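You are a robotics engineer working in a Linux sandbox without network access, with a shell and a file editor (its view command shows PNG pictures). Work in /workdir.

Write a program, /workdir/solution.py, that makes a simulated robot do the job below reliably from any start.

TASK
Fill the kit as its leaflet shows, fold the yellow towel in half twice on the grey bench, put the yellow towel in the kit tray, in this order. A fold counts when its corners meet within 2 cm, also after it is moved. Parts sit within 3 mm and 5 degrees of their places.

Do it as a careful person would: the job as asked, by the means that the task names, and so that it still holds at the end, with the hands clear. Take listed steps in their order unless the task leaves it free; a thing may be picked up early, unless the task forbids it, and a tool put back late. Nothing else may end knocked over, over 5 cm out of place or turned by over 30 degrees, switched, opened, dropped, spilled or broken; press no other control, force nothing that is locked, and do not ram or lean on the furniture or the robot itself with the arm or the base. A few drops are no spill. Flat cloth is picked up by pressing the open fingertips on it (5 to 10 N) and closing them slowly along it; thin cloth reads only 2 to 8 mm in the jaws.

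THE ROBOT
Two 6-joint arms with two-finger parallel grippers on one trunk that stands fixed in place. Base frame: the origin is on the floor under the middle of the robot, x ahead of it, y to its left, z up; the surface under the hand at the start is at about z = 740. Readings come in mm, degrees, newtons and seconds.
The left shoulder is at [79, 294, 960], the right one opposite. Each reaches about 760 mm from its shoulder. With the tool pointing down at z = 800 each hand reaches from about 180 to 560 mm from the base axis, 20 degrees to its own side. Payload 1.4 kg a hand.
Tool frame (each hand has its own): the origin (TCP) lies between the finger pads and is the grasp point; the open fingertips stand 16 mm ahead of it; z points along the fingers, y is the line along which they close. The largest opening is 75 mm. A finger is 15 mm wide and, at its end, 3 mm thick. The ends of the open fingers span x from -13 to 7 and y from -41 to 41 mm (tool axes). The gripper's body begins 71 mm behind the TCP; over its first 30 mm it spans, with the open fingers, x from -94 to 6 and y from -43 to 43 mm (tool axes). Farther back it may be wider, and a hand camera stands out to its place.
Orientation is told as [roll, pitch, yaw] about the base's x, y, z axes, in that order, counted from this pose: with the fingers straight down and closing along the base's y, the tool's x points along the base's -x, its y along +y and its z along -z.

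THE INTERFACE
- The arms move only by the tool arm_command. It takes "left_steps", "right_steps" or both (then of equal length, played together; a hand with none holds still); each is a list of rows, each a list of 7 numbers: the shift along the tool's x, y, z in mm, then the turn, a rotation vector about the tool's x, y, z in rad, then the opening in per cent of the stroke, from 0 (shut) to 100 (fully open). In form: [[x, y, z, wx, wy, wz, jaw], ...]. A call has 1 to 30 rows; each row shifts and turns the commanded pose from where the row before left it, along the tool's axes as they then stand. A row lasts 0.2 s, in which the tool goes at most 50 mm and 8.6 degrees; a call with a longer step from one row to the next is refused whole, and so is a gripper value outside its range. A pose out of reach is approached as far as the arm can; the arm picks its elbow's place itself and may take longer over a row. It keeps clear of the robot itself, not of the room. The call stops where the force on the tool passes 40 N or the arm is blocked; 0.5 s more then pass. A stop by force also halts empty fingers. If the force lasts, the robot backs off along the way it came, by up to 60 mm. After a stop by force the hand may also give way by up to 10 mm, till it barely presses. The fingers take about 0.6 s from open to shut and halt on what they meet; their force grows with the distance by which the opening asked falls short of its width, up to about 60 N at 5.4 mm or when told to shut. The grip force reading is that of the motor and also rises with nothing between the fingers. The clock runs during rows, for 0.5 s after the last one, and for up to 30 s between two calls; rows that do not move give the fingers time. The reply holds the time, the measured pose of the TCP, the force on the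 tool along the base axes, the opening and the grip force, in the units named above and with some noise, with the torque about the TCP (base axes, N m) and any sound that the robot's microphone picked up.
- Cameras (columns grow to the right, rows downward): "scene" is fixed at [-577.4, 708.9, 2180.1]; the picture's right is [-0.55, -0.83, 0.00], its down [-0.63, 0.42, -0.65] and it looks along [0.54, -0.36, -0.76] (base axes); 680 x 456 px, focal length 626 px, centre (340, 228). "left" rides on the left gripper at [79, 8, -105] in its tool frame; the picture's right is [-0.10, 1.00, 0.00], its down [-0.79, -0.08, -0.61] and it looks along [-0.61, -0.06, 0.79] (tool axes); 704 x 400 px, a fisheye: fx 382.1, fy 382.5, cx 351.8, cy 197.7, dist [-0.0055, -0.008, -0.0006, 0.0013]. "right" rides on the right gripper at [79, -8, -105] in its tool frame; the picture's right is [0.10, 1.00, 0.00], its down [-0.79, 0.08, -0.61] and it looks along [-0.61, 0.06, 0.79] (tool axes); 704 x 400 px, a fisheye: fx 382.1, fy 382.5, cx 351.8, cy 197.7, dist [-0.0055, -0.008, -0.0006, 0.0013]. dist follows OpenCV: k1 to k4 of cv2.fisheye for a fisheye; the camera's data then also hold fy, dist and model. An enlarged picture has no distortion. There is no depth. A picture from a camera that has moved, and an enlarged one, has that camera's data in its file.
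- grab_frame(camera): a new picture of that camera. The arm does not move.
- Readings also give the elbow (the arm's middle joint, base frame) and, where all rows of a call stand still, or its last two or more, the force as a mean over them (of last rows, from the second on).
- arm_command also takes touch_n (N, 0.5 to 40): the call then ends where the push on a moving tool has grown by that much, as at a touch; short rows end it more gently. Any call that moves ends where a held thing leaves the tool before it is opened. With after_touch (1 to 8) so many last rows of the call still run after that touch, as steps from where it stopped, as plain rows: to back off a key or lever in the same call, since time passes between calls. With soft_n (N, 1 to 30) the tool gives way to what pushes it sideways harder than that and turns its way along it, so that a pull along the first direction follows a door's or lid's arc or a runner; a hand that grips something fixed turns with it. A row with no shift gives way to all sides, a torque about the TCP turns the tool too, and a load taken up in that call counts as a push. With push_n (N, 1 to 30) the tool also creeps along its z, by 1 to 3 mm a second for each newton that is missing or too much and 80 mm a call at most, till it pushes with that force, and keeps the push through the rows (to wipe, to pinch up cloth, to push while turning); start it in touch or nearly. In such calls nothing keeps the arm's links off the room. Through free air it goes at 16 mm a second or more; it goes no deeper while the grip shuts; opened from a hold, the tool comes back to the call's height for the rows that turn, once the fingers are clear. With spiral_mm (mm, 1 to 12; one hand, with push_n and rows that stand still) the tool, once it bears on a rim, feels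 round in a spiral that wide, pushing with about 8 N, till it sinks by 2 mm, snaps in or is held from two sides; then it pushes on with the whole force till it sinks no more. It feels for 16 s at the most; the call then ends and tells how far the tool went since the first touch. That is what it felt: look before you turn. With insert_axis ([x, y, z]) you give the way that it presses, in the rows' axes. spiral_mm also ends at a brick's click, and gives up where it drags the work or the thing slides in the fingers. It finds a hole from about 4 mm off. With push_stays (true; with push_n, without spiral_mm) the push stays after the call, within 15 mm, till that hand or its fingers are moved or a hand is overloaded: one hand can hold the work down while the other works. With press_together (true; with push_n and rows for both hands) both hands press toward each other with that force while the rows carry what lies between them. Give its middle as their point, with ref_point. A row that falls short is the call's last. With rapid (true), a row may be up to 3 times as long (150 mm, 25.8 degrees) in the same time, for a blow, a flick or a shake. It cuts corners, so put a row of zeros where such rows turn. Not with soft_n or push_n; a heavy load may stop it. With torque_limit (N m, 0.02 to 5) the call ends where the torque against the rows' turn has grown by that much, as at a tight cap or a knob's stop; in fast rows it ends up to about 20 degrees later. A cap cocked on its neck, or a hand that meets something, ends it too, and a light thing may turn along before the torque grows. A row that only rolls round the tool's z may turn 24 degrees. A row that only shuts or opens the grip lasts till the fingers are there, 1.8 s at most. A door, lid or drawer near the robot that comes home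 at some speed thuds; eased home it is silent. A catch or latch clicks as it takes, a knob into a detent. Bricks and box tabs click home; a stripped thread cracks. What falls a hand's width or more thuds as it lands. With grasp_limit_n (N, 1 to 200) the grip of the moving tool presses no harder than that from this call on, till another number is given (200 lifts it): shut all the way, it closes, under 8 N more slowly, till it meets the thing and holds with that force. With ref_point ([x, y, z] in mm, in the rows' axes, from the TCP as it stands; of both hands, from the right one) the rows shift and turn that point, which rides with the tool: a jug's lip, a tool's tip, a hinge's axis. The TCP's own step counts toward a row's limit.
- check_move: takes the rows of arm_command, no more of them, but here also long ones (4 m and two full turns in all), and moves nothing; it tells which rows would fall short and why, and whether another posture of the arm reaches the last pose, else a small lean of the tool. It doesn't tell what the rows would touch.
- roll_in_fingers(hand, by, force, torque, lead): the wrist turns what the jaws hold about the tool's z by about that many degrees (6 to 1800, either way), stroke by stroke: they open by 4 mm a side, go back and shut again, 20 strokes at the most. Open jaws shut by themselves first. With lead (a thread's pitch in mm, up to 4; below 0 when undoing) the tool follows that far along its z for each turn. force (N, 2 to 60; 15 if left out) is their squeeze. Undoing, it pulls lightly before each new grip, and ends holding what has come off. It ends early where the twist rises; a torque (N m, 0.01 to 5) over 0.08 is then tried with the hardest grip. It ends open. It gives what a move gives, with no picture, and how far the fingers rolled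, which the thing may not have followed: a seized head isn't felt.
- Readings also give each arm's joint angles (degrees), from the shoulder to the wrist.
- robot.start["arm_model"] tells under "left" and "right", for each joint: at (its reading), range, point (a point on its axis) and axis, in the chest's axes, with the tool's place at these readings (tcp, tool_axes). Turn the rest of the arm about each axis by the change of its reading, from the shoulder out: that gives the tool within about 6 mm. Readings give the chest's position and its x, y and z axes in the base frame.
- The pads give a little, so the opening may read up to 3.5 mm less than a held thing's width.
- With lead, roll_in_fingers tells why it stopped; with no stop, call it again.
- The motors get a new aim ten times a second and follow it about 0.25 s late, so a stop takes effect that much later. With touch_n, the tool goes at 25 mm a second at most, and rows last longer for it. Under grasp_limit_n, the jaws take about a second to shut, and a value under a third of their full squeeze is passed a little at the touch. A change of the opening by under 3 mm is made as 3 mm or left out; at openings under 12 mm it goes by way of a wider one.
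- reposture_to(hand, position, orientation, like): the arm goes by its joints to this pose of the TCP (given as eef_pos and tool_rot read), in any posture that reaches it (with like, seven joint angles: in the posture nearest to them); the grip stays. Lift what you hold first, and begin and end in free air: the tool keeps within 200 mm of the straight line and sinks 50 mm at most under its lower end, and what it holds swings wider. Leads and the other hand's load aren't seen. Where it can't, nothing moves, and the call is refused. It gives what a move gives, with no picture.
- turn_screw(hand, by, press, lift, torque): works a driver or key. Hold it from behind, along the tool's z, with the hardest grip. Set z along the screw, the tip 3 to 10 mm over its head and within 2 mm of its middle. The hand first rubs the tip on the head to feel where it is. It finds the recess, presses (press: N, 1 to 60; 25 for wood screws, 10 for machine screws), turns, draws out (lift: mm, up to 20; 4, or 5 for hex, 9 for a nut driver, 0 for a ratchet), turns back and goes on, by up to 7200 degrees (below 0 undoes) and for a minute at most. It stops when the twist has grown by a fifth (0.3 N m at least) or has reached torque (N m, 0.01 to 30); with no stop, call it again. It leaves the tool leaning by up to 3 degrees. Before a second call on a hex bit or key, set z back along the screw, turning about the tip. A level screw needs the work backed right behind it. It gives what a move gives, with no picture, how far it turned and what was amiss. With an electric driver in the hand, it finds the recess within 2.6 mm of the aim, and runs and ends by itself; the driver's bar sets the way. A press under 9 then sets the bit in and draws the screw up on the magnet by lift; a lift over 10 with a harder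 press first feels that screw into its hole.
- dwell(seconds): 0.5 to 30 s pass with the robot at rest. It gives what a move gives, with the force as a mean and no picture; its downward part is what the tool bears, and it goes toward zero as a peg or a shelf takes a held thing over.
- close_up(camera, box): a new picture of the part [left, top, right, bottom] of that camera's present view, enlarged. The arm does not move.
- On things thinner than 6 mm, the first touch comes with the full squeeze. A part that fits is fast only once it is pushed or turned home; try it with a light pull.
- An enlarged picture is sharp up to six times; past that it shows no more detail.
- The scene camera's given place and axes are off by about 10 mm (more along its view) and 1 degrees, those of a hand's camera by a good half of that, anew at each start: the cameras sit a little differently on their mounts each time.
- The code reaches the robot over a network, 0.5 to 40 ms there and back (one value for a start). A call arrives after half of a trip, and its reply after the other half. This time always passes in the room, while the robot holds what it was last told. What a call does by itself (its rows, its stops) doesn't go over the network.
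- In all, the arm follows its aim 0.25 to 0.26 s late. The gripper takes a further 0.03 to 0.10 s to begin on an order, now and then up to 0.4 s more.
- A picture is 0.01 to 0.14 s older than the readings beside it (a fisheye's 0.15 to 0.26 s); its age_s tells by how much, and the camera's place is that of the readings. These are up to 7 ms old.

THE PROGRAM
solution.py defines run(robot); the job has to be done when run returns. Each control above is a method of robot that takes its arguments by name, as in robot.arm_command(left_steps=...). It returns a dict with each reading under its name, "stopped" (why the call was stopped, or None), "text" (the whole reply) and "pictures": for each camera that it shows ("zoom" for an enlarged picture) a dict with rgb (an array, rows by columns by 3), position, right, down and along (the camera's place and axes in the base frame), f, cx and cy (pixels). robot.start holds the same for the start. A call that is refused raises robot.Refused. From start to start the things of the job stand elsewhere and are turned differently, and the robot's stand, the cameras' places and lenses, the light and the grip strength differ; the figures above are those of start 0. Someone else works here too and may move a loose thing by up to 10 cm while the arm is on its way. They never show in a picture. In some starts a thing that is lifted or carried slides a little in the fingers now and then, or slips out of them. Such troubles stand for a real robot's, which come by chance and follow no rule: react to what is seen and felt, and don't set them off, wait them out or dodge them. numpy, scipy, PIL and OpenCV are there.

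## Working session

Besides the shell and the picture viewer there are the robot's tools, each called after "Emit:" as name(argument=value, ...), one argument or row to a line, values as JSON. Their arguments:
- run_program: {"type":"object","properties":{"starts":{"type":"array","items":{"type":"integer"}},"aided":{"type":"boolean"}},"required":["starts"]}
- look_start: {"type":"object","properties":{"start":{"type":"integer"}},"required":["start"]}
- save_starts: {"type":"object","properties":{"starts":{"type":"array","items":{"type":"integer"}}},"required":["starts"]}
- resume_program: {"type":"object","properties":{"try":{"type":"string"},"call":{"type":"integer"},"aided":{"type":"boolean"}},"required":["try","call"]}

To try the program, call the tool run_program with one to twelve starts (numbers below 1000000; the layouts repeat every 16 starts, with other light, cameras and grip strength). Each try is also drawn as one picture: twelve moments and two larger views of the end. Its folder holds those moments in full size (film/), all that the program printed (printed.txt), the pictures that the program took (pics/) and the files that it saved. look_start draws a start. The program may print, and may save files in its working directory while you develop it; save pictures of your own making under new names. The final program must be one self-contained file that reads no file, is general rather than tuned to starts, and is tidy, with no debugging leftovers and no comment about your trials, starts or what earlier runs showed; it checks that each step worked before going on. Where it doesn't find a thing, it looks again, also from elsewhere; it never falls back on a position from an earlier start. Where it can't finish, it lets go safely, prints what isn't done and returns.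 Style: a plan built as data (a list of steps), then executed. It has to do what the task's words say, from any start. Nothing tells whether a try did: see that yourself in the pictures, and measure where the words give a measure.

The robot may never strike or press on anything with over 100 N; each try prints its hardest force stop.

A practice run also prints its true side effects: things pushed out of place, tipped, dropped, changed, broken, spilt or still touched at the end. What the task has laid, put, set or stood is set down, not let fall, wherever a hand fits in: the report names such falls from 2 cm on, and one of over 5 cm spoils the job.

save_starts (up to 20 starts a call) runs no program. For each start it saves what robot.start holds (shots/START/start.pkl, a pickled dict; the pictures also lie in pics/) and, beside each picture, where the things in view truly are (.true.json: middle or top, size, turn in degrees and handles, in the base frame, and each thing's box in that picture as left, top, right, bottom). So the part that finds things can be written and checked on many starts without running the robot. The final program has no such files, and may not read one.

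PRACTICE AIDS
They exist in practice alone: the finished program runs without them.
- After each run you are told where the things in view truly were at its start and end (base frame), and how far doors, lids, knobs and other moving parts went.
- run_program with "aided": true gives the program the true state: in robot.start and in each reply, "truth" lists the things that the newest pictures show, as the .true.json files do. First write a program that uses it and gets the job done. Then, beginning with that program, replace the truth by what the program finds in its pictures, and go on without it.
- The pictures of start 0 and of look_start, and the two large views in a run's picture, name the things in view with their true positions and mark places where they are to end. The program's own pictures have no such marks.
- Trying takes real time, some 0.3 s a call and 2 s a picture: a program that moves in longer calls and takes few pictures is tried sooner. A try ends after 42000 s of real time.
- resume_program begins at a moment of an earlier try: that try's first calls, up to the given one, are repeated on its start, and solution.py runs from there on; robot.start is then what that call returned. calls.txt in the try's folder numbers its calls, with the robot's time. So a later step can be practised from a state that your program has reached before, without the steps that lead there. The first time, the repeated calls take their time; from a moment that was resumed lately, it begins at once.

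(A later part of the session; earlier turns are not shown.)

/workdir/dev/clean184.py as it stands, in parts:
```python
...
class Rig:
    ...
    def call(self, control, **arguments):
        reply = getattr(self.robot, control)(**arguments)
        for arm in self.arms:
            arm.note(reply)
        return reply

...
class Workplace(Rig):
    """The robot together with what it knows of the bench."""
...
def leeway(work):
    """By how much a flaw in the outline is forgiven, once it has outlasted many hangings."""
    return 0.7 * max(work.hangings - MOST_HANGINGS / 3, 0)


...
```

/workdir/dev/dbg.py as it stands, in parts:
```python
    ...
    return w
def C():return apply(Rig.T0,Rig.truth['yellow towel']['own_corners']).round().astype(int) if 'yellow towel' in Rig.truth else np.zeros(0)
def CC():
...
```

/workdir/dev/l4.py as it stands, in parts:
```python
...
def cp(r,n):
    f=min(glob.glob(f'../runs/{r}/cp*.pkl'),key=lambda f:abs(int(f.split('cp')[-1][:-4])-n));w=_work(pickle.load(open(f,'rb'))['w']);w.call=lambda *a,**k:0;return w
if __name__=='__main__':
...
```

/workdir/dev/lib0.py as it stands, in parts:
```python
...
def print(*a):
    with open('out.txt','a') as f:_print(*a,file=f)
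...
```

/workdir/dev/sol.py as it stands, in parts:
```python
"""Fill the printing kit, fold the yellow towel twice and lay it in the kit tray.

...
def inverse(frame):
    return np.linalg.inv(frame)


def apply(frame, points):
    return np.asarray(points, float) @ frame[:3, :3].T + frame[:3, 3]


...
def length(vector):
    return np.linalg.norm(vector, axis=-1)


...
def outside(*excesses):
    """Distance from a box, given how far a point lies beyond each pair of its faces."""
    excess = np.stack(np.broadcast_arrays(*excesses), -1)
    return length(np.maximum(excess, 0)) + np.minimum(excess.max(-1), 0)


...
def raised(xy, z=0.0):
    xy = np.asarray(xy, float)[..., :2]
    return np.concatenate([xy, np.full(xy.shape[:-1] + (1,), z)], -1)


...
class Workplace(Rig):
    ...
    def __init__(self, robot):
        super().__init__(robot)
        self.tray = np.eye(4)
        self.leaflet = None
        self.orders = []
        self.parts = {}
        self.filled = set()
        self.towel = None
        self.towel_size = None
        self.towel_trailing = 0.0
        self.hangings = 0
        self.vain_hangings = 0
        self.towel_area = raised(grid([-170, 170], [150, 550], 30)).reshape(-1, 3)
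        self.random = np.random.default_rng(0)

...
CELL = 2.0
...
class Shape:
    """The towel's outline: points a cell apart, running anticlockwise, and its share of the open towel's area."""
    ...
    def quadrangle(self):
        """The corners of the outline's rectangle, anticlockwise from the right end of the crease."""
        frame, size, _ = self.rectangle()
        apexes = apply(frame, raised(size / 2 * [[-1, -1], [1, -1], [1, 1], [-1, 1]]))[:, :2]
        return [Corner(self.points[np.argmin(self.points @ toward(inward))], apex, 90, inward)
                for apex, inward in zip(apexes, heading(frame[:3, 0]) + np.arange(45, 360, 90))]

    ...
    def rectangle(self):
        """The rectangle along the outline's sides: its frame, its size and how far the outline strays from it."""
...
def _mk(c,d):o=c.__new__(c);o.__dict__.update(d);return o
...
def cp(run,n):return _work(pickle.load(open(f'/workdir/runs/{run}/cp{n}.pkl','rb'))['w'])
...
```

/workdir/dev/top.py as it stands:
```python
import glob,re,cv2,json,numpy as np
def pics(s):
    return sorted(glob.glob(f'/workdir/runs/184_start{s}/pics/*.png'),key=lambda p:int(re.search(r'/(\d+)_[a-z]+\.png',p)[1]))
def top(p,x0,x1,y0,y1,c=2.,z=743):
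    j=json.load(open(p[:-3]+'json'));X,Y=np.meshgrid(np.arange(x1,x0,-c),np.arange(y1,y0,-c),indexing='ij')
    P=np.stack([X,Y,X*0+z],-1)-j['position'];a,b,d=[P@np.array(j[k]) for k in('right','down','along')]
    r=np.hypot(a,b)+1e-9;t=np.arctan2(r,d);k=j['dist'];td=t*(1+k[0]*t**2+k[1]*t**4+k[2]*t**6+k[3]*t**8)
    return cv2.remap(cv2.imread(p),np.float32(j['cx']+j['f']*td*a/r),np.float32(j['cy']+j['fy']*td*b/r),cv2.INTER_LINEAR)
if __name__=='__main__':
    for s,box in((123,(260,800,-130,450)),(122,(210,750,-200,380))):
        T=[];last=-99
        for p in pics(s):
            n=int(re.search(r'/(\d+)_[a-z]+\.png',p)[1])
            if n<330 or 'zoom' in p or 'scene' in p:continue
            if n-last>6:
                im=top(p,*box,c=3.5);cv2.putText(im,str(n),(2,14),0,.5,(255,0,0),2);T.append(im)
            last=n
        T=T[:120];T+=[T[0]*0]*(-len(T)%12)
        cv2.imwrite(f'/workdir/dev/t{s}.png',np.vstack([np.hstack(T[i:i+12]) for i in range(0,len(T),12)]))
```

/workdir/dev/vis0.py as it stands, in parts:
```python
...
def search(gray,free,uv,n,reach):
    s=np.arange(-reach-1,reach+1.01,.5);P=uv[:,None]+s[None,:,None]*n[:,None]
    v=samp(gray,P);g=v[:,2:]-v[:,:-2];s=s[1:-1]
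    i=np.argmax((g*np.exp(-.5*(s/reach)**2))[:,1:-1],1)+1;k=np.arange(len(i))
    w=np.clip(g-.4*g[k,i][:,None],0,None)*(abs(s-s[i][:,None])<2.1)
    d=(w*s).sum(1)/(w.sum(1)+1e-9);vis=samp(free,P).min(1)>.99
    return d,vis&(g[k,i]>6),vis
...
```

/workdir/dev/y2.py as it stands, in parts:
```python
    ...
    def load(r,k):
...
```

```bash
cd /workdir/dev && cat > y3.py <<'EOF'
exec(open('sol.py').read())
import glob,re,os
from top import pics,top
def spread(t):
    if not t or 'yellow towel' not in t:return -1
    c=np.array(t['yellow towel']['own_corners']);return round(np.linalg.norm(c[:,None]-c,axis=2).max())
def feat(s):
    f,size,stray=s.rectangle();q=s.quadrangle()[1:3]
    return 'w%4.0f stray%5.1f blunt %s miss %s'%(size[1],stray,np.round([c.bluntness for c in q],1),np.round([length(s.points-c.apex).min() for c in q],1))
for r in sorted(os.listdir('../runs')):
    if not re.match(r'1(6[5-9]|7|8[0-3])\d?_',r) or len(r.split('_')[0])<3:continue
    C=[]
    for f in sorted(glob.glob(f'../runs/{r}/cp*.pkl'),key=lambda f:int(re.search(r'cp(\d+)',f)[1])):
        try:C.append(pickle.load(open(f,'rb')))
        except Exception as e:pass
    for i,c in enumerate(C):
        if c['k']==17 and i+1<len(C):
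            d=C[i+1];s=_mk(Shape,d['w']['towel']);rs=_mk(Shape,c['w']['towel']).rectangle()
            end=spread(C[i+3]['truth']) if d['k']==18 and i+3<len(C) else -1
            print('%-8s'%r.replace('_start','/'),'ridge%3.0f/%2.0f'%(c['w']['towel_size'][0]*2-rs[1][1],rs[2]),'ok ' if d['k']==18 else 'REJ','dw%3.0f'%(s.rectangle()[1][1]-d['w']['towel_size'][1]),feat(s),'| bench',spread(d['truth']),'tray',end)
for s,x,y in((115,535,30),(116,535,80),(118,585,-20),(121,535,130),(117,535,130),(119,635,180),(120,535,180),(124,535,80),(125,585,130),(126,585,130)):
    p=[p for p in pics(s) if 'left' in p][-1]
    im=top(p,x-340,x+140,-420,60,c=CELL,z=745)[::-1,::-1].astype(float)
    m=((im[...,2]-im[...,0])>.62*im[...,2])&(im[...,2]>150)|(im[...,1]>np.median(im[100:140,200:230,1])+45)&(im[...,0]>150)
    m=ndimage.binary_opening(ndimage.binary_fill_holes(ndimage.binary_closing(m,iterations=2)),iterations=2)
    yl=((im[...,1]-im[...,0])>120);L,n=ndimage.label(m);m=L==np.argmax(np.bincount(L[yl])[1:])+1
    j=np.nonzero(m)[1].max();ign=np.zeros_like(m);ign[:,:j-int(112/CELL)]=True;m&=~ign
    L,n=ndimage.label(m);m=L==np.argmax(np.bincount(L[yl])[1:])+1
    print(s,feat(Shape(m,np.zeros(2),95,False,ign)))
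EOF
timeout 200 python3 y3.py
```

```text
165/33   ridge 53/18 ok  dw -0 w 157 stray  2.3 blunt [3.3 2.4] miss [3.5 2.7] | bench 18 tray 14
165/35   ridge 52/ 8 ok  dw -1 w 157 stray  4.2 blunt [3.  6.2] miss [3.  6.3] | bench 21 tray 12
165/36   ridge 56/11 ok  dw -5 w 162 stray  6.0 blunt [3.1 8.3] miss [3.2 8.6] | bench 23 tray 12
165/38   ridge 49/11 ok  dw  2 w 159 stray  4.4 blunt [2.6 7. ] miss [2.6 7. ] | bench 18 tray 13
165/40   ridge 52/ 8 ok  dw  1 w 158 stray  3.5 blunt [5.6 5.3] miss [5.7 5.4] | bench 25 tray 15
165/41   ridge 54/10 ok  dw -2 w 155 stray  8.6 blunt [ 7.9 10.8] miss [ 9.1 11.8] | bench 22 tray 26
165/42   ridge 55/12 ok  dw -3 w 164 stray  3.7 blunt [3.  5.3] miss [3.2 5.6] | bench 18 tray 9
165/45   ridge 55/13 ok  dw -2 w 155 stray  3.1 blunt [3.1 4.5] miss [3.4 4.6] | bench 20 tray 9
165/46   ridge 56/17 ok  dw -1 w 156 stray  6.7 blunt [5.8 9.3] miss [5.8 9.5] | bench 25 tray 16
167/64   ridge 46/13 ok  dw  1 w 158 stray  2.9 blunt [3.2 4.4] miss [3.3 4.4] | bench 23 tray 13
167/68   ridge 54/ 8 ok  dw -2 w 156 stray  5.2 blunt [3.9 7. ] miss [4.1 7.4] | bench 11 tray 9
167/69   ridge 57/12 ok  dw  1 w 158 stray  5.3 blunt [8.1 3.2] miss [8.1 3.2] | bench 29 tray 17
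167/72   ridge 56/12 ok  dw -1 w 156 stray  4.0 blunt [4.9 4.7] miss [5.5 4.8] | bench 29 tray 27
167/74   ridge 47/11 ok  dw  3 w 161 stray  5.5 blunt [7.4 3.6] miss [8.3 3.7] | bench 17 tray 13
169/75   ridge 52/13 ok  dw  1 w 159 stray  4.5 blunt [5.3 6.6] miss [6.1 6.6] | bench 18 tray 14
169/79   ridge 57/22 ok  dw -1 w 167 stray  4.6 blunt [3.5 6.6] miss [3.5 7. ] | bench 23 tray 13
169/81   ridge 53/ 8 ok  dw -1 w 157 stray  3.4 blunt [5.2 5.1] miss [5.5 5.1] | bench 12 tray 7
169/83   ridge 56/ 7 ok  dw  0 w 158 stray  7.1 blunt [6.7 9.4] miss [6.8 9.8] | bench 24 tray 18
169/84   ridge 49/ 9 REJ dw 15 w 172 stray 12.0 blunt [16.3  4.4] miss [16.9  4.7] | bench 50 tray -1
169/86   ridge 53/14 ok  dw  1 w 158 stray  3.4 blunt [4.4 5.2] miss [4.4 5.4] | bench 22 tray 9
171/88   ridge 50/ 8 ok  dw  2 w 160 stray  5.1 blunt [7.  4.2] miss [7.5 4.3] | bench 15 tray 10
171/89   ridge 57/19 ok  dw -5 w 163 stray  4.4 blunt [4.  5.3] miss [4.  6.2] | bench 43 tray 20
171/91   ridge 53/ 8 ok  dw  6 w 163 stray  7.3 blunt [8.3 4.9] miss [9.1 5.6] | bench 26 tray 17
171/92   ridge 56/ 7 ok  dw  0 w 168 stray  4.8 blunt [3.7 6. ] miss [3.7 7. ] | bench 18 tray 9
171/93   ridge 53/11 ok  dw -3 w 165 stray  5.9 blunt [3.4 6.6] miss [3.5 8.4] | bench 17 tray 11
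171/96   ridge 56/14 ok  dw  2 w 160 stray  4.9 blunt [5.3 7.3] miss [5.4 7.4] | bench 16 tray 14
179/102  ridge 55/12 ok  dw  4 w 161 stray  5.4 blunt [6.5 8.3] miss [6.9 8.3] | bench 24 tray 18
179/103  ridge 51/17 ok  dw -2 w 155 stray  4.1 blunt [6.  5.8] miss [6.  5.9] | bench 20 tray 14
179/105  ridge 56/16 ok  dw -2 w 155 stray  6.0 blunt [4.9 9. ] miss [5.2 9. ] | bench 24 tray 17
179/108  ridge 55/13 ok  dw  1 w 168 stray  2.2 blunt [2.2 3.8] miss [2.2 3.8] | bench 19 tray 12
179/110  ridge 54/ 9 ok  dw  0 w 168 stray  2.4 blunt [4.2 2.6] miss [4.3 2.9] | bench 26 tray 18
179/111  ridge 56/ 8 ok  dw -1 w 157 stray  3.4 blunt [4.7 5.2] miss [4.9 5.3] | bench 22 tray 9
179/113  ridge 59/ 9 ok  dw  2 w 159 stray  6.4 blunt [6.2 9.3] miss [6.9 9.4] | bench 20 tray 18
179/99   ridge 58/ 7 ok  dw -0 w 157 stray  3.8 blunt [5.7 4. ] miss [5.7 4.3] | bench 23 tray 24
182/91   ridge 53/ 8 ok  dw  3 w 161 stray  5.4 blunt [5.6 3.1] miss [6.9 3.2] | bench 20 tray 13
Traceback (most recent call last):
  File "/workdir/dev/y3.py", line 28, in <module>
    L,n=ndimage.label(m);m=L==np.argmax(np.bincount(L[yl])[1:])+1
                              ~~~~~~~~~^^^^^^^^^^^^^^^^^^^^^^^^
    return _wrapfunc(a, 'argmax', axis=axis, out=out, **kwds)
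    return bound(*args, **kwds)
ValueError: attempt to get argmax of an empty sequence
```

```bash
cd /workdir/dev && cat > y4.py <<'EOF'
exec(open('sol.py').read())
from top import pics,top
T=[]
for s,x,y in((115,535,30),(116,535,80),(118,585,-20),(121,535,130),(117,535,130),(119,635,180),(120,535,180),(124,535,80),(125,585,130),(126,585,130)):
    p=[p for p in pics(s) if 'left' in p][-1]
    im8=top(p,x-340,x+140,-420,60,c=CELL,z=745)[::-1,::-1].copy();im=im8.astype(float)
    yl=(im[...,1]-im[...,0])>115;L,n=ndimage.label(ndimage.binary_opening(yl));yl=L==np.argmax(np.bincount(L.ravel())[1:])+1
    j=np.nonzero(yl)[1].max();ign=np.zeros_like(yl);ign[:,:j-int(108/CELL)]=True
    away=ndimage.distance_transform_edt(~yl)*CELL;bench=np.median(im[(away>25)&(away<40)&~ign],0)
    m=(((im[...,2]-im[...,0])>.45*im[...,2])&(im[...,2]>140)|(im[...,1]>(bench[1]+255)/2))&(away<20)&~ign
    m=ndimage.binary_opening(ndimage.binary_fill_holes(ndimage.binary_closing(m,iterations=2)),iterations=2)
    L,n=ndimage.label(m);m=L==np.argmax(np.bincount(L.ravel())[1:])+1
    sh=Shape(m,np.zeros(2),95,False,ign);f,size,stray=sh.rectangle();q=sh.quadrangle()[1:3]
    X,Y,_=apply(inverse(f),raised(sh.points[sh.free])).T;e=outside(abs(X)-size[0]/2,abs(Y)-size[1]/2)
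    print(s,'w%4.0f stray%5.1f rms %.1f blunt %s'%(size[1],stray,e.std(),np.round([c.bluntness for c in q],1)))
    cv2.polylines(im8,[np.int32(sh.points[:,::-1]/CELL)],True,(255,0,0));cv2.putText(im8,str(s),(2,14),0,.5,(0,0,255),2);T.append(cv2.resize(im8,None,fx=1.5,fy=1.5))
cv2.imwrite('t1.png',np.vstack([np.hstack(T[:5]),np.hstack(T[5:])]))
EOF
timeout 200 python3 y4.py
```

```text
115 w 164 stray  3.6 rms 1.1 blunt [2.7 4.8]
116 w 171 stray  7.5 rms 1.7 blunt [7.9 3.5]
118 w 155 stray 10.6 rms 2.9 blunt [7.  2.6]
121 w 157 stray  9.5 rms 1.9 blunt [3.4 9.4]
117 w 151 stray 28.3 rms 8.1 blunt [40.1  3.2]
119 w 164 stray  3.3 rms 1.2 blunt [4.4 4.9]
120 w 166 stray  5.7 rms 1.5 blunt [3.2 8.2]
124 w 161 stray  4.5 rms 1.0 blunt [3.7 6.7]
125 w 161 stray  3.5 rms 0.7 blunt [2.6 4.9]
126 w 153 stray  8.3 rms 2.6 blunt [ 2.8 11.4]
```

View /workdir/dev/t1.png

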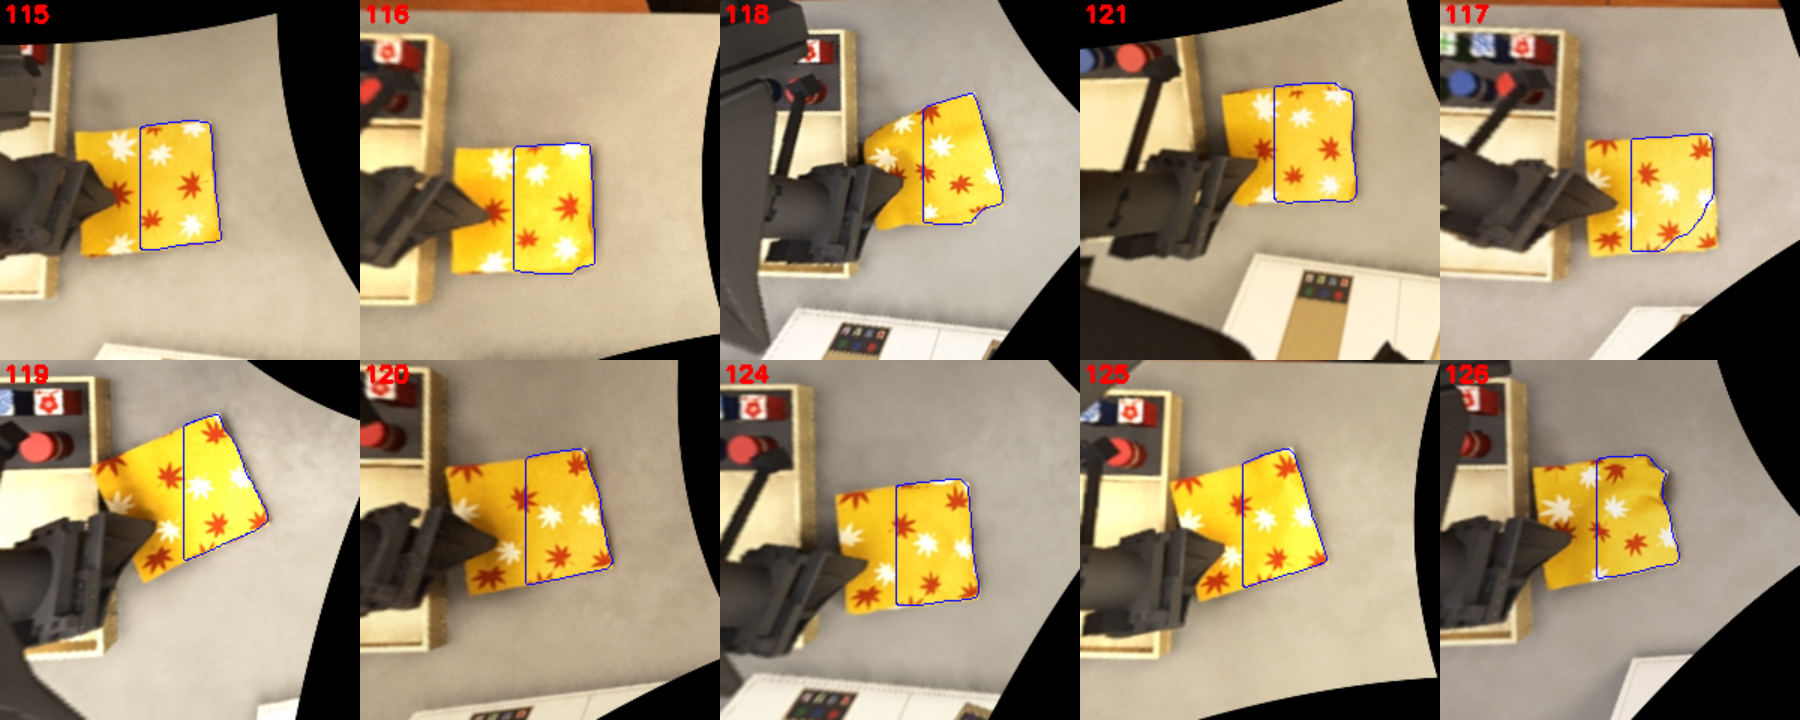

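```bash
cd /workdir && cp -r src dev/src184 && ./ed <<'EOF'
F('i').rep('MOST_HANGINGS = 45','MOST_HANGINGS = 75')
F('i').rep('return 0.7 * max(work.hangings','return 0.4 * max(work.hangings')
F('i').rep('work.towel_size[1] - 45:','work.towel_size[1] - 33:')
F('i').rep('or stray > 11:','or stray > 7.5 + leeway(work) / 4:')
F('j').rep('spread_towel, tries=8','spread_towel, tries=12')
F('j').rep('smooth_towel, back=1, tries=20','smooth_towel, back=1, tries=32')
F('j').rep('lay_corner_down, back=2, tries=8','lay_corner_down, back=2, tries=12')
F('j').rep('fold_once, back=3, tries=8','fold_once, back=3, tries=12')
F('j').rep('check_fold, back=4, tries=8','check_fold, back=4, tries=12')
F('j').rep('raise_ridge, back=1, tries=5','raise_ridge, back=1, tries=8')
F('j').rep('fold_again, back=6, tries=5','fold_again, back=6, tries=8')
F('j').rep('check_stack, back=7, tries=6','check_stack, back=7, tries=10')
EOF
python3 strip.py solution.py; cp solution.py dev/clean185.py; diff dev/clean184.py dev/clean185.py
cat >> solution.py <<'EOF'


import time


class OutOfTime(BaseException):
    pass


def run(robot, whole_job=run, call=Workplace.call):
    end = time.time() + 3300

    def timed(*arguments, **named):
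        if time.time() > end:
            raise OutOfTime
        return call(*arguments, **named)

    Workplace.call = timed
    try:
        whole_job(robot)
    except OutOfTime:
        print("CUT OFF by the practice time limit; the job is not done.")
EOF
grep -n "def call" -A6 solution.py | cut -c1-140; grep -n "\btime\b" dev/clean185.py | head; grep -n "_T0 *=" dev/dbg.py | cut -c1-120; python3 -m py_compile solution.py && echo ok
```

```text
unused in parts_in {'eye'}
unused in fit_part {'eye'}
undefined set()
2552 lines; over 120: 0 longest 120 ; dbg []
2151c2151
< MOST_HANGINGS = 45
---
> MOST_HANGINGS = 75
2230c2230
<     return 0.7 * max(work.hangings - MOST_HANGINGS / 3, 0)
---
>     return 0.4 * max(work.hangings - MOST_HANGINGS / 3, 0)
2356c2356
<     if work.towel.rectangle()[1][1] > work.towel_size[1] - 45:
---
>     if work.towel.rectangle()[1][1] > work.towel_size[1] - 33:
2415c2415
<     if abs(size - work.towel_size)[1] > 10 or stray > 11:
---
>     if abs(size - work.towel_size)[1] > 10 or stray > 7.5 + leeway(work) / 4:
2513,2520c2513,2520
<     Step("spread the towel", spread_towel, tries=8),
<     Step("smooth the towel", smooth_towel, back=1, tries=20),
<     Step("lay the towel's corner down", lay_corner_down, back=2, tries=8),
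<     Step("fold the towel once", fold_once, back=3, tries=8),
<     Step("check the first fold", check_fold, back=4, tries=8),
<     Step("raise a ridge across the doubled towel", raise_ridge, back=1, tries=5),
<     Step("fold the towel again", fold_again, back=6, tries=5),
<     Step("check the second fold", check_stack, back=7, tries=6),
---
>     Step("spread the towel", spread_towel, tries=12),
>     Step("smooth the towel", smooth_towel, back=1, tries=32),
>     Step("lay the towel's corner down", lay_corner_down, back=2, tries=12),
>     Step("fold the towel once", fold_once, back=3, tries=12),
>     Step("check the first fold", check_fold, back=4, tries=12),
>     Step("raise a ridge across the doubled towel", raise_ridge, back=1, tries=8),
>     Step("fold the towel again", fold_again, back=6, tries=8),
>     Step("check the second fold", check_stack, back=7, tries=10),
442:    def call(self, control, **arguments):
443-        reply = getattr(self.robot, control)(**arguments)
444-        for arm in self.arms:
445-            arm.note(reply)
446-        return reply
447-
448-    def play(self, rows, **options):
474:        """Take each arm in straight lines through its poses, the arms keeping time."""
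4:_T0=time.time()
ok
```

Emit:
run_program(
  starts=[127,128,129,162,131,132,133,134,135,137,138,139],
)

```text
start 127: the program ran to its end; ended at 1221 s after 515 calls; force stops 0; side effects: none; picture: runs/185_start127/film.png
truly, at the start (base frame, mm): red plum stamp middle [614.0, -334.0, 760.0], turned -79.0 degrees; blue wave stamp middle [350.0, -277.0, 760.0], turned 97.0 degrees; green pine stamp middle [711.0, -236.0, 760.0], turned -129.0 degrees; purple iris stamp middle [368.0, -354.0, 760.0], turned -96.0 degrees; red ink jar middle [537.0, -265.0, 760.0], turned 67.0 degrees; blue ink jar middle [427.0, -309.0, 760.0], turned 27.0 degrees; green ink jar middle [475.0, -469.0, 760.0], turned 50.0 degrees; yellow towel middle [439.0, 262.0, 761.0], its own corners [[463.0, 266.0, 741.0], [458.0, 172.0, 743.0], [462.0, 208.0, 787.0], [337.0, 334.0, 741.0]], 27% lying open; grey bench top [635.0, 80.0, 740.0], turned 90.0 degrees; kit tray top [549.0, -105.0, 745.0], turned 90.0 degrees; kit tray middle [495.0, -105.0, 753.0], turned -90.0 degrees
truly, at the end (base frame, mm): red plum stamp middle [359.0, -33.0, 765.0], turned -90.0 degrees; blue wave stamp middle [360.0, -84.0, 765.0], turned -89.0 degrees; green pine stamp middle [361.0, -136.0, 765.0], turned -89.0 degrees; purple iris stamp middle [361.0, -188.0, 765.0], turned -89.0 degrees; red ink jar middle [411.0, -46.0, 765.0], turned 114.0 degrees; blue ink jar middle [413.0, -109.0, 765.0], turned 29.0 degrees; green ink jar middle [412.0, -174.0, 765.0], turned 65.0 degrees; yellow towel middle [548.0, -111.0, 749.0], its own corners [[616.0, -27.0, 746.0], [612.0, -22.0, 747.0], [614.0, -23.0, 748.0], [616.0, -31.0, 751.0]], 27% lying open; grey bench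 top [635.0, 80.0, 740.0], turned 90.0 degrees; kit tray top [551.0, -108.0, 745.0], turned 91.0 degrees
The job is done.

start 128: the program ran to its end; ended at 862 s after 387 calls; force stops 0; side effects: none; picture: runs/185_start128/film.png
truly, at the start (base frame, mm): red plum stamp middle [372.0, -189.0, 760.0], turned 6.0 degrees; blue wave stamp middle [398.0, -303.0, 760.0], turned 167.0 degrees; green pine stamp middle [606.0, -168.0, 760.0], turned 37.0 degrees; purple iris stamp middle [316.0, -292.0, 760.0], turned 147.0 degrees; red ink jar middle [464.0, -340.0, 760.0], turned 137.0 degrees; blue ink jar middle [444.0, -231.0, 760.0], turned 59.0 degrees; green ink jar middle [509.0, -223.0, 760.0], turned 87.0 degrees; yellow towel middle [476.0, 320.0, 761.0], its own corners [[503.0, 335.0, 741.0], [512.0, 238.0, 748.0], [498.0, 262.0, 789.0], [377.0, 364.0, 741.0]], 28% lying open; grey bench top [585.0, 180.0, 740.0], turned 90.0 degrees; kit tray top [499.0, -5.0, 745.0], turned 90.0 degrees; kit tray middle [445.0, -5.0, 753.0], turned -90.0 degrees
truly, at the end (base frame, mm): red plum stamp middle [312.0, 69.0, 765.0], turned -89.0 degrees; blue wave stamp middle [313.0, 17.0, 765.0], turned -89.0 degrees; green pine stamp middle [313.0, -35.0, 765.0], turned -89.0 degrees; purple iris stamp middle [312.0, -87.0, 765.0], turned -90.0 degrees; red ink jar middle [364.0, 55.0, 765.0], turned -148.0 degrees; blue ink jar middle [364.0, -8.0, 765.0], turned 162.0 degrees; green ink jar middle [363.0, -72.0, 765.0], turned 118.0 degrees; yellow towel middle [503.0, -19.0, 749.0], its own corners [[573.0, 56.0, 746.0], [572.0, 63.0, 747.0], [575.0, 63.0, 748.0], [570.0, 61.0, 758.0]], 26% lying open; grey bench top [585.0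, 180.0, 740.0], turned 90.0 degrees; kit tray top [503.0, -8.0, 745.0], turned 90.0 degrees
The job is done.

start 129: the program ran to its end; ended at 1460 s after 617 calls; force stops 0; side effects: none; picture: runs/185_start129/film.png
truly, at the start (base frame, mm): red plum stamp middle [551.0, -199.0, 760.0], turned -67.0 degrees; blue wave stamp middle [334.0, -167.0, 760.0], turned 156.0 degrees; green pine stamp middle [480.0, -362.0, 760.0], turned -59.0 degrees; purple iris stamp middle [310.0, -283.0, 760.0], turned 82.0 degrees; red ink jar middle [302.0, -226.0, 760.0], turned -63.0 degrees; blue ink jar middle [540.0, -277.0, 760.0], turned -150.0 degrees; green ink jar middle [447.0, -282.0, 760.0], turned 86.0 degrees; yellow towel middle [399.0, 375.0, 759.0], its own corners [[425.0, 394.0, 741.0], [435.0, 286.0, 743.0], [425.0, 311.0, 793.0], [273.0, 464.0, 741.0]], 28% lying open; grey bench top [535.0, 180.0, 740.0], turned 90.0 degrees; kit tray top [449.0, -5.0, 745.0], turned 90.0 degrees; kit tray middle [395.0, -5.0, 753.0], turned -90.0 degrees
truly, at the end (base frame, mm): red plum stamp middle [264.0, 71.0, 765.0], turned -91.0 degrees; blue wave stamp middle [263.0, 20.0, 765.0], turned -91.0 degrees; red ink jar middle [316.0, 58.0, 765.0], turned -139.0 degrees; blue ink jar middle [314.0, -5.0, 765.0], turned 105.0 degrees; green ink jar middle [315.0, -71.0, 765.0], turned 85.0 degrees; yellow towel middle [457.0, -18.0, 749.0], its own corners [[537.0, 54.0, 746.0], [531.0, 63.0, 746.0], [527.0, 63.0, 749.0], [533.0, 59.0, 751.0]], 27% lying open; grey bench top [535.0, 180.0, 740.0], turned 90.0 degrees; kit tray top [454.0, -8.0, 745.0], turned 89.0 degrees
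Trouble in the step 'smooth the towel': the towel does not lie flat.
The job is done.

start 162: the program ran to its end; ended at 288 s after 119 calls; force stops 0; side effects: none; picture: runs/185_start162/film.png
truly, at the start (base frame, mm): red plum stamp middle [108.0, -607.0, 760.0], turned -100.0 degrees; blue wave stamp middle [163.0, -573.0, 760.0], turned -99.0 degrees; green pine stamp middle [55.0, -700.0, 760.0], turned -9.0 degrees; purple iris stamp middle [230.0, -596.0, 760.0], turned 93.0 degrees; red ink jar middle [49.0, -541.0, 760.0], turned 155.0 degrees; blue ink jar middle [270.0, -676.0, 760.0], turned 75.0 degrees; green ink jar middle [122.0, -505.0, 760.0], turned -170.0 degrees; yellow towel middle [475.0, -167.0, 760.0], its own corners [[499.0, -188.0, 742.0], [404.0, -223.0, 752.0], [433.0, -208.0, 785.0], [522.0, -24.0, 741.0]], 28% lying open; grey bench top [470.0, -357.0, 740.0], turned 45.0 degrees; kit tray top [279.0, -427.0, 745.0], turned 45.0 degrees; kit tray middle [240.0, -389.0, 753.0], turned -135.0 degrees
truly, at the end (base frame, mm): red plum stamp middle [108.0, -607.0, 760.0], turned -100.0 degrees; blue wave stamp middle [163.0, -573.0, 760.0], turned -99.0 degrees; green pine stamp middle [55.0, -700.0, 760.0], turned -9.0 degrees; purple iris stamp middle [230.0, -596.0, 760.0], turned 93.0 degrees; red ink jar middle [49.0, -541.0, 760.0], turned 155.0 degrees; blue ink jar middle [270.0, -676.0, 760.0], turned 75.0 degrees; green ink jar middle [122.0, -505.0, 760.0], turned -170.0 degrees; yellow towel middle [537.0, -100.0, 758.0], its own corners [[566.0, -125.0, 741.0], [489.0, -137.0, 748.0], [501.0, -130.0, 791.0], [535.0, 40.0, 741.0]], 24% lying open; grey bench top [470.0, -357.0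, 740.0], turned 45.0 degrees; kit tray top [284.0, -441.0, 745.0], turned 45.0 degrees; kit tray middle [247.0, -402.0, 753.0], turned -135.0 degrees; kit leaflet middle [543.0, -526.0, 873.0], turned -126.0 degrees
Trouble in the step 'find the leaflet': the leaflet was not found.
Trouble in the step 'find the leaflet': the leaflet was not found.
Not done: find the leaflet; read the leaflet; find the kit's parts; put the ink jars in their pockets; put the stamps in their pockets; check the kit; slide the tray aside; spread the towel; smooth the towel; lay the towel's corner down; fold the towel once; check the first fold; raise a ridge across the doubled towel; fold the towel again; check the second fold; put the towel in the tray; check the towel in the tray

start 131: the program ran to its end; ended at 2084 s after 789 calls; force stops 0; side effects: none; picture: runs/185_start131/film.png
truly, at the start (base frame, mm): red plum stamp middle [469.0, -462.0, 760.0], turned 153.0 degrees; blue wave stamp middle [343.0, -427.0, 760.0], turned -110.0 degrees; green pine stamp middle [434.0, -355.0, 760.0], turned -116.0 degrees; purple iris stamp middle [275.0, -371.0, 760.0], turned -157.0 degrees; red ink jar middle [602.0, -404.0, 760.0], turned 125.0 degrees; blue ink jar middle [350.0, -339.0, 760.0], turned 105.0 degrees; green ink jar middle [608.0, -285.0, 760.0], turned 156.0 degrees; yellow towel middle [365.0, 190.0, 760.0], its own corners [[384.0, 218.0, 741.0], [400.0, 116.0, 745.0], [392.0, 127.0, 783.0], [249.0, 248.0, 741.0]], 27% lying open; grey bench top [535.0, 30.0, 740.0], turned 90.0 degrees; kit tray top [449.0, -155.0, 745.0], turned 90.0 degrees; kit tray middle [395.0, -155.0, 753.0], turned -90.0 degrees
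truly, at the end (base frame, mm): red plum stamp middle [252.0, -81.0, 765.0], turned -88.0 degrees; blue wave stamp middle [254.0, -134.0, 765.0], turned -88.0 degrees; green pine stamp middle [255.0, -186.0, 765.0], turned -88.0 degrees; purple iris stamp middle [256.0, -238.0, 765.0], turned -88.0 degrees; red ink jar middle [304.0, -94.0, 765.0], turned -94.0 degrees; blue ink jar middle [305.0, -158.0, 765.0], turned -133.0 degrees; green ink jar middle [307.0, -222.0, 765.0], turned 82.0 degrees; yellow towel middle [446.0, -161.0, 749.0], its own corners [[516.0, -79.0, 746.0], [512.0, -74.0, 747.0], [513.0, -74.0, 749.0], [503.0, -84.0, 751.0]], 26% lying open; grey bench top [535.0, 30.0, 740.0], turned 90.0 degrees; kit tray top [445.0, -154.0, 745.0], turned 92.0 degrees
Trouble in the step 'smooth the towel': the towel does not lie flat.
Trouble in the step 'check the second fold': the towel's corners do not meet.
Trouble in the step 'smooth the towel': the towel does not lie flat.
The job is done.

start 132: the program ran to its end; ended at 1060 s after 458 calls; force stops 0; side effects: none; picture: runs/185_start132/film.png
truly, at the start (base frame, mm): red plum stamp middle [222.0, -255.0, 760.0], turned -29.0 degrees; blue wave stamp middle [512.0, -288.0, 760.0], turned -136.0 degrees; green pine stamp middle [409.0, -389.0, 760.0], turned -167.0 degrees; purple iris stamp middle [223.0, -311.0, 760.0], turned 173.0 degrees; red ink jar middle [353.0, -318.0, 760.0], turned -147.0 degrees; blue ink jar middle [319.0, -389.0, 760.0], turned -154.0 degrees; green ink jar middle [565.0, -317.0, 760.0], turned -4.0 degrees; yellow towel middle [437.0, 305.0, 761.0], its own corners [[471.0, 307.0, 741.0], [433.0, 221.0, 749.0], [431.0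, 230.0, 781.0], [374.0, 445.0, 741.0]], 29% lying open; grey bench top [535.0, 80.0, 740.0], turned 90.0 degrees; kit tray top [449.0, -105.0, 745.0], turned 90.0 degrees; kit tray middle [395.0, -105.0, 753.0], turned -90.0 degrees
truly, at the end (base frame, mm): red plum stamp middle [256.0, -33.0, 765.0], turned -89.0 degrees; blue wave stamp middle [257.0, -85.0, 765.0], turned -89.0 degrees; green pine stamp middle [258.0, -137.0, 765.0], turned -89.0 degrees; purple iris stamp middle [258.0, -189.0, 765.0], turned -89.0 degrees; red ink jar middle [308.0, -47.0, 765.0], turned -116.0 degrees; blue ink jar middle [308.0, -110.0, 765.0], turned -49.0 degrees; green ink jar middle [309.0, -175.0, 765.0], turned 73.0 degrees; yellow towel middle [443.0, -109.0, 749.0], its own corners [[510.0, -27.0, 746.0], [504.0, -19.0, 746.0], [509.0, -19.0, 748.0], [512.0, -26.0, 753.0]], 27% lying open; grey bench top [535.0, 80.0, 740.0], turned 90.0 degrees; kit tray top [447.0, -107.0, 745.0], turned 91.0 degrees
The job is done.

start 133: the program ran to its end; ended at 2514 s after 954 calls; force stops 0; side effects: kit towel is still touched; picture: runs/185_start133/film.png
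truly, at the start (base frame, mm): red plum stamp middle [360.0, -204.0, 760.0], turned 173.0 degrees; blue wave stamp middle [273.0, -396.0, 760.0], turned -114.0 degrees; green pine stamp middle [244.0, -330.0, 760.0], turned 126.0 degrees; purple iris stamp middle [524.0, -206.0, 760.0], turned -83.0 degrees; red ink jar middle [461.0, -218.0, 760.0], turned -39.0 degrees; blue ink jar middle [389.0, -297.0, 760.0], turned 16.0 degrees; green ink jar middle [490.0, -306.0, 760.0], turned -45.0 degrees; yellow towel middle [417.0, 367.0, 758.0], its own corners [[447.0, 371.0, 741.0], [404.0, 270.0, 746.0], [405.0, 291.0, 772.0], [363.0, 505.0, 741.0]], 28% lying open; grey bench top [535.0, 130.0, 740.0], turned 90.0 degrees; kit tray top [449.0, -55.0, 745.0], turned 90.0 degrees; kit tray middle [395.0, -55.0, 753.0], turned -90.0 degrees; kit leaflet middle [687.0, 28.0, 873.0], turned -88.0 degrees
truly, at the end (base frame, mm): red plum stamp middle [266.0, -317.0, 765.0], turned -91.0 degrees; blue wave stamp middle [265.0, -369.0, 765.0], turned -91.0 degrees; green pine stamp middle [265.0, -421.0, 765.0], turned -91.0 degrees; purple iris stamp middle [263.0, -473.0, 765.0], turned -91.0 degrees; red ink jar middle [317.0, -332.0, 765.0], turned 48.0 degrees; blue ink jar middle [316.0, -396.0, 765.0], turned 0.0 degrees; green ink jar middle [314.0, -459.0, 765.0], turned -33.0 degrees; yellow towel middle [385.0, 19.0, 749.0], its own corners [[463.0, -116.0, 745.0], [460.0, -118.0, 741.0], [463.0, 151.0, 741.0], [468.0, 154.0, 742.0]], 44% lying open; grey bench top [535.0, 130.0, 740.0], turned 90.0 degrees; kit tray top [454.0, -398.0, 745.0], turned 89.0 degrees; kit leaflet middle [687.0, 28.0, 873.0], turned -88.0 degrees; kit tray middle [400.0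, -397.0, 753.0], turned -91.0 degrees
Trouble in the step 'smooth the towel': the towel does not lie flat.
Trouble in the step 'smooth the towel': the towel does not lie flat.
Trouble in the step 'smooth the towel': the towel does not lie flat.
Trouble in the step 'smooth the towel': the towel does not lie flat.
Trouble in the step 'smooth the towel': the towel does not lie flat.
CUT OFF by the practice time limit; the job is not done.

start 134: the program ran to its end; ended at 1196 s after 505 calls; force stops 0; side effects: none; picture: runs/185_start134/film.png
truly, at the start (base frame, mm): red plum stamp middle [323.0, -384.0, 760.0], turned 69.0 degrees; blue wave stamp middle [600.0, -374.0, 760.0], turned -72.0 degrees; green pine stamp middle [373.0, -404.0, 760.0], turned 176.0 degrees; purple iris stamp middle [329.0, -480.0, 760.0], turned 167.0 degrees; red ink jar middle [482.0, -445.0, 760.0], turned 16.0 degrees; blue ink jar middle [387.0, -516.0, 760.0], turned 17.0 degrees; green ink jar middle [554.0, -443.0, 760.0], turned 67.0 degrees; yellow towel middle [415.0, 136.0, 760.0], its own corners [[443.0, 154.0, 741.0], [408.0, 50.0, 752.0], [431.0, 61.0, 792.0], [341.0, 261.0, 741.0]], 26% lying open; grey bench top [585.0, -20.0, 740.0], turned 90.0 degrees; kit tray top [499.0, -205.0, 745.0], turned 90.0 degrees; kit tray middle [445.0, -205.0, 753.0], turned -90.0 degrees
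truly, at the end (base frame, mm): red plum stamp middle [305.0, -133.0, 765.0], turned -89.0 degrees; blue wave stamp middle [306.0, -185.0, 765.0], turned -88.0 degrees; green pine stamp middle [307.0, -237.0, 765.0], turned -89.0 degrees; purple iris stamp middle [308.0, -290.0, 765.0], turned -88.0 degrees; red ink jar middle [356.0, -146.0, 765.0], turned 32.0 degrees; blue ink jar middle [358.0, -210.0, 765.0], turned 30.0 degrees; green ink jar middle [358.0, -274.0, 765.0], turned -22.0 degrees; yellow towel middle [497.0, -222.0, 749.0], its own corners [[575.0, -147.0, 751.0], [577.0, -152.0, 746.0], [575.0, -143.0, 746.0], [572.0, -143.0, 751.0]], 26% lying open; grey bench top [585.0, -20.0, 740.0], turned 90.0 degrees; kit tray top [496.0, -207.0, 745.0], turned 91.0 degrees
The job is done.

start 135: the program ran to its end; ended at 1879 s after 727 calls; force stops 0; side effects: kit towel is still touched; picture: runs/185_start135/film.png
truly, at the start (base frame, mm): red plum stamp middle [451.0, -370.0, 760.0], turned 154.0 degrees; blue wave stamp middle [568.0, -199.0, 760.0], turned -55.0 degrees; green pine stamp middle [654.0, -255.0, 760.0], turned 27.0 degrees; purple iris stamp middle [410.0, -156.0, 760.0], turned -72.0 degrees; red ink jar middle [733.0, -232.0, 760.0], turned -146.0 degrees; blue ink jar middle [547.0, -281.0, 760.0], turned 126.0 degrees; green ink jar middle [435.0, -262.0, 760.0], turned 105.0 degrees; yellow towel middle [435.0, 380.0, 759.0], its own corners [[459.0, 392.0, 741.0], [424.0, 289.0, 741.0], [448.0, 324.0, 782.0], [360.0, 477.0, 741.0]], 24% lying open; grey bench top [635.0, 180.0, 740.0], turned 90.0 degrees; kit tray top [549.0, -5.0, 745.0], turned 90.0 degrees; kit tray middle [495.0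, -5.0, 753.0], turned -90.0 degrees
truly, at the end (base frame, mm): red plum stamp middle [366.0, -275.0, 765.0], turned -90.0 degrees; blue wave stamp middle [366.0, -327.0, 765.0], turned -90.0 degrees; green pine stamp middle [365.0, -379.0, 765.0], turned -91.0 degrees; purple iris stamp middle [364.0, -432.0, 765.0], turned -90.0 degrees; red ink jar middle [417.0, -291.0, 765.0], turned -147.0 degrees; blue ink jar middle [416.0, -354.0, 765.0], turned -145.0 degrees; green ink jar middle [415.0, -419.0, 765.0], turned 103.0 degrees; yellow towel middle [264.0, 55.0, 1011.0], its own corners [[273.0, 194.0, 1062.0], [269.0, -83.0, 1057.0], [281.0, -83.0, 983.0], [266.0, 207.0, 1055.0]], 18% lying open; grey bench top [635.0, 180.0, 740.0], turned 90.0 degrees; kit tray top [555.0, -355.0, 745.0], turned 90.0 degrees
Trouble in the step 'smooth the towel': the towel does not lie flat.
Trouble in the step 'smooth the towel': the towel does not lie flat.
Trouble in the step 'check the first fold': the towel's corners do not meet.
CUT OFF by the practice time limit; the job is not done.

start 137: the program ran to its end; ended at 1165 s after 574 calls; force stops 1, the hardest at 221 N; side effects: none; picture: runs/185_start137/film.png
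truly, at the start (base frame, mm): red plum stamp middle [506.0, -339.0, 760.0], turned -142.0 degrees; blue wave stamp middle [296.0, -207.0, 760.0], turned 104.0 degrees; green pine stamp middle [530.0, -241.0, 760.0], turned 134.0 degrees; purple iris stamp middle [349.0, -208.0, 760.0], turned -15.0 degrees; red ink jar middle [324.0, -272.0, 760.0], turned -88.0 degrees; blue ink jar middle [428.0, -254.0, 760.0], turned 73.0 degrees; green ink jar middle [313.0, -339.0, 760.0], turned -12.0 degrees; yellow towel middle [367.0, 284.0, 762.0], its own corners [[390.0, 289.0, 741.0], [382.0, 202.0, 741.0], [358.0, 213.0, 796.0], [301.0, 408.0, 741.0]], 28% lying open; grey bench top [535.0, 130.0, 740.0], turned 90.0 degrees; kit tray top [449.0, -55.0, 745.0], turned 90.0 degrees; kit tray middle [395.0, -55.0, 753.0], turned -90.0 degrees; kit leaflet middle [728.0, -31.0, 873.0], turned -99.0 degrees
truly, at the end (base frame, mm): red plum stamp middle [745.0, -464.0, 754.0], turned -180.0 degrees; blue wave stamp middle [258.0, -29.0, 765.0], turned -90.0 degrees; green pine stamp middle [258.0, -82.0, 765.0], turned -90.0 degrees; purple iris stamp middle [258.0, -133.0, 765.0], turned -90.0 degrees; red ink jar middle [309.0, 8.0, 765.0], turned -138.0 degrees; blue ink jar middle [309.0, -56.0, 765.0], turned 80.0 degrees; green ink jar middle [309.0, -120.0, 765.0], turned -27.0 degrees; yellow towel middle [367.0, 284.0, 762.0], its own corners [[390.0, 289.0, 741.0], [382.0, 202.0, 741.0], [358.0, 213.0, 796.0], [301.0, 408.0, 741.0]], 28% lying open; grey bench top [535.0, 130.0, 740.0], turned 90.0 degrees; kit tray top [449.0, -55.0, 745.0], turned 90.0 degrees
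Trouble in the step 'put the stamps in their pockets': a stamp cannot be gripped.
Trouble in the step 'put the stamps in their pockets': a stamp cannot be gripped.
Trouble in the step 'put the stamps in their pockets': a stamp cannot be gripped.
Not done: put the stamps in their pockets; check the kit; slide the tray aside; spread the towel; smooth the towel; lay the towel's corner down; fold the towel once; check the first fold; raise a ridge across the doubled towel; fold the towel again; check the second fold; put the towel in the tray; check the towel in the tray

start 138: the program ran to its end; ended at 1315 s after 572 calls; force stops 0; side effects: none; picture: runs/185_start138/film.png
truly, at the start (base frame, mm): red plum stamp middle [310.0, -403.0, 760.0], turned -28.0 degrees; blue wave stamp middle [598.0, -376.0, 760.0], turned -109.0 degrees; green pine stamp middle [544.0, -471.0, 760.0], turned -115.0 degrees; purple iris stamp middle [427.0, -497.0, 760.0], turned 57.0 degrees; red ink jar middle [487.0, -341.0, 760.0], turned 179.0 degrees; blue ink jar middle [467.0, -406.0, 760.0], turned -47.0 degrees; green ink jar middle [683.0, -385.0, 760.0], turned 134.0 degrees; yellow towel middle [446.0, 258.0, 761.0], its own corners [[474.0, 273.0, 741.0], [459.0, 171.0, 755.0], [434.0, 174.0, 765.0], [379.0, 389.0, 741.0]], 27% lying open; grey bench top [585.0, 30.0, 740.0], turned 90.0 degrees; kit tray top [499.0, -155.0, 745.0], turned 90.0 degrees; kit tray middle [445.0, -155.0, 753.0], turned -90.0 degrees
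truly, at the end (base frame, mm): red plum stamp middle [306.0, -82.0, 765.0], turned -89.0 degrees; blue wave stamp middle [307.0, -133.0, 765.0], turned -89.0 degrees; green pine stamp middle [308.0, -186.0, 765.0], turned -89.0 degrees; purple iris stamp middle [309.0, -238.0, 765.0], turned -89.0 degrees; red ink jar middle [358.0, -94.0, 765.0], turned -75.0 degrees; blue ink jar middle [358.0, -158.0, 765.0], turned 30.0 degrees; green ink jar middle [361.0, -224.0, 765.0], turned 148.0 degrees; yellow towel middle [497.0, -163.0, 749.0], its own corners [[573.0, -93.0, 746.0], [567.0, -81.0, 746.0], [570.0, -80.0, 748.0], [569.0, -81.0, 749.0]], 26% lying open; grey bench top [585.0, 30.0, 740.0], turned 90.0 degrees; kit tray top [498.0, -157.0, 745.0], turned 91.0 degrees
Trouble in the step 'smooth the towel': the towel does not lie flat.
The job is done.

start 139: the program ran to its end; ended at 1068 s after 449 calls; force stops 0; side effects: none; picture: runs/185_start139/film.png
truly, at the start (base frame, mm): red plum stamp middle [572.0, -308.0, 760.0], turned -174.0 degrees; blue wave stamp middle [640.0, -223.0, 760.0], turned 39.0 degrees; green pine stamp middle [423.0, -368.0, 760.0], turned 5.0 degrees; purple iris stamp middle [440.0, -276.0, 760.0], turned 77.0 degrees; red ink jar middle [359.0, -236.0, 760.0], turned 89.0 degrees; blue ink jar middle [669.0, -369.0, 760.0], turned 170.0 degrees; green ink jar middle [510.0, -262.0, 760.0], turned -135.0 degrees; yellow towel middle [484.0, 264.0, 761.0], its own corners [[507.0, 295.0, 741.0], [512.0, 177.0, 745.0], [497.0, 196.0, 800.0], [373.0, 349.0, 741.0]], 26% lying open; grey bench top [635.0, 130.0, 740.0], turned 90.0 degrees; kit tray top [549.0, -55.0, 745.0], turned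 90.0 degrees; kit tray middle [495.0, -55.0, 753.0], turned -90.0 degrees
truly, at the end (base frame, mm): red plum stamp middle [363.0, 21.0, 765.0], turned -90.0 degrees; blue wave stamp middle [364.0, -31.0, 765.0], turned -90.0 degrees; green pine stamp middle [363.0, -83.0, 765.0], turned -90.0 degrees; purple iris stamp middle [362.0, -135.0, 765.0], turned -90.0 degrees; red ink jar middle [415.0, 7.0, 765.0], turned 108.0 degrees; blue ink jar middle [415.0, -57.0, 765.0], turned -176.0 degrees; green ink jar middle [413.0, -121.0, 765.0], turned -78.0 degrees; yellow towel middle [545.0, -61.0, 749.0], its own corners [[615.0, 13.0, 746.0], [607.0, 29.0, 748.0], [612.0, 30.0, 750.0], [612.0, 23.0, 751.0]], 27% lying open; grey bench top [635.0, 130.0, 740.0], turned 90.0 degrees; kit tray top [553.0, -57.0, 745.0], turned 90.0 degrees
The job is done.
```

```bash
cd /workdir && cp solution.py dev/capped185.py && cp dev/clean185.py solution.py && tail -5 solution.py
```

```text
def run(robot):
    work = Workplace(robot)
    undone = execute(work, JOB) + execute(work, TIDYING)
    print("Not done: " + "; ".join(step.task for step in undone) if undone else "The job is done.")
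```

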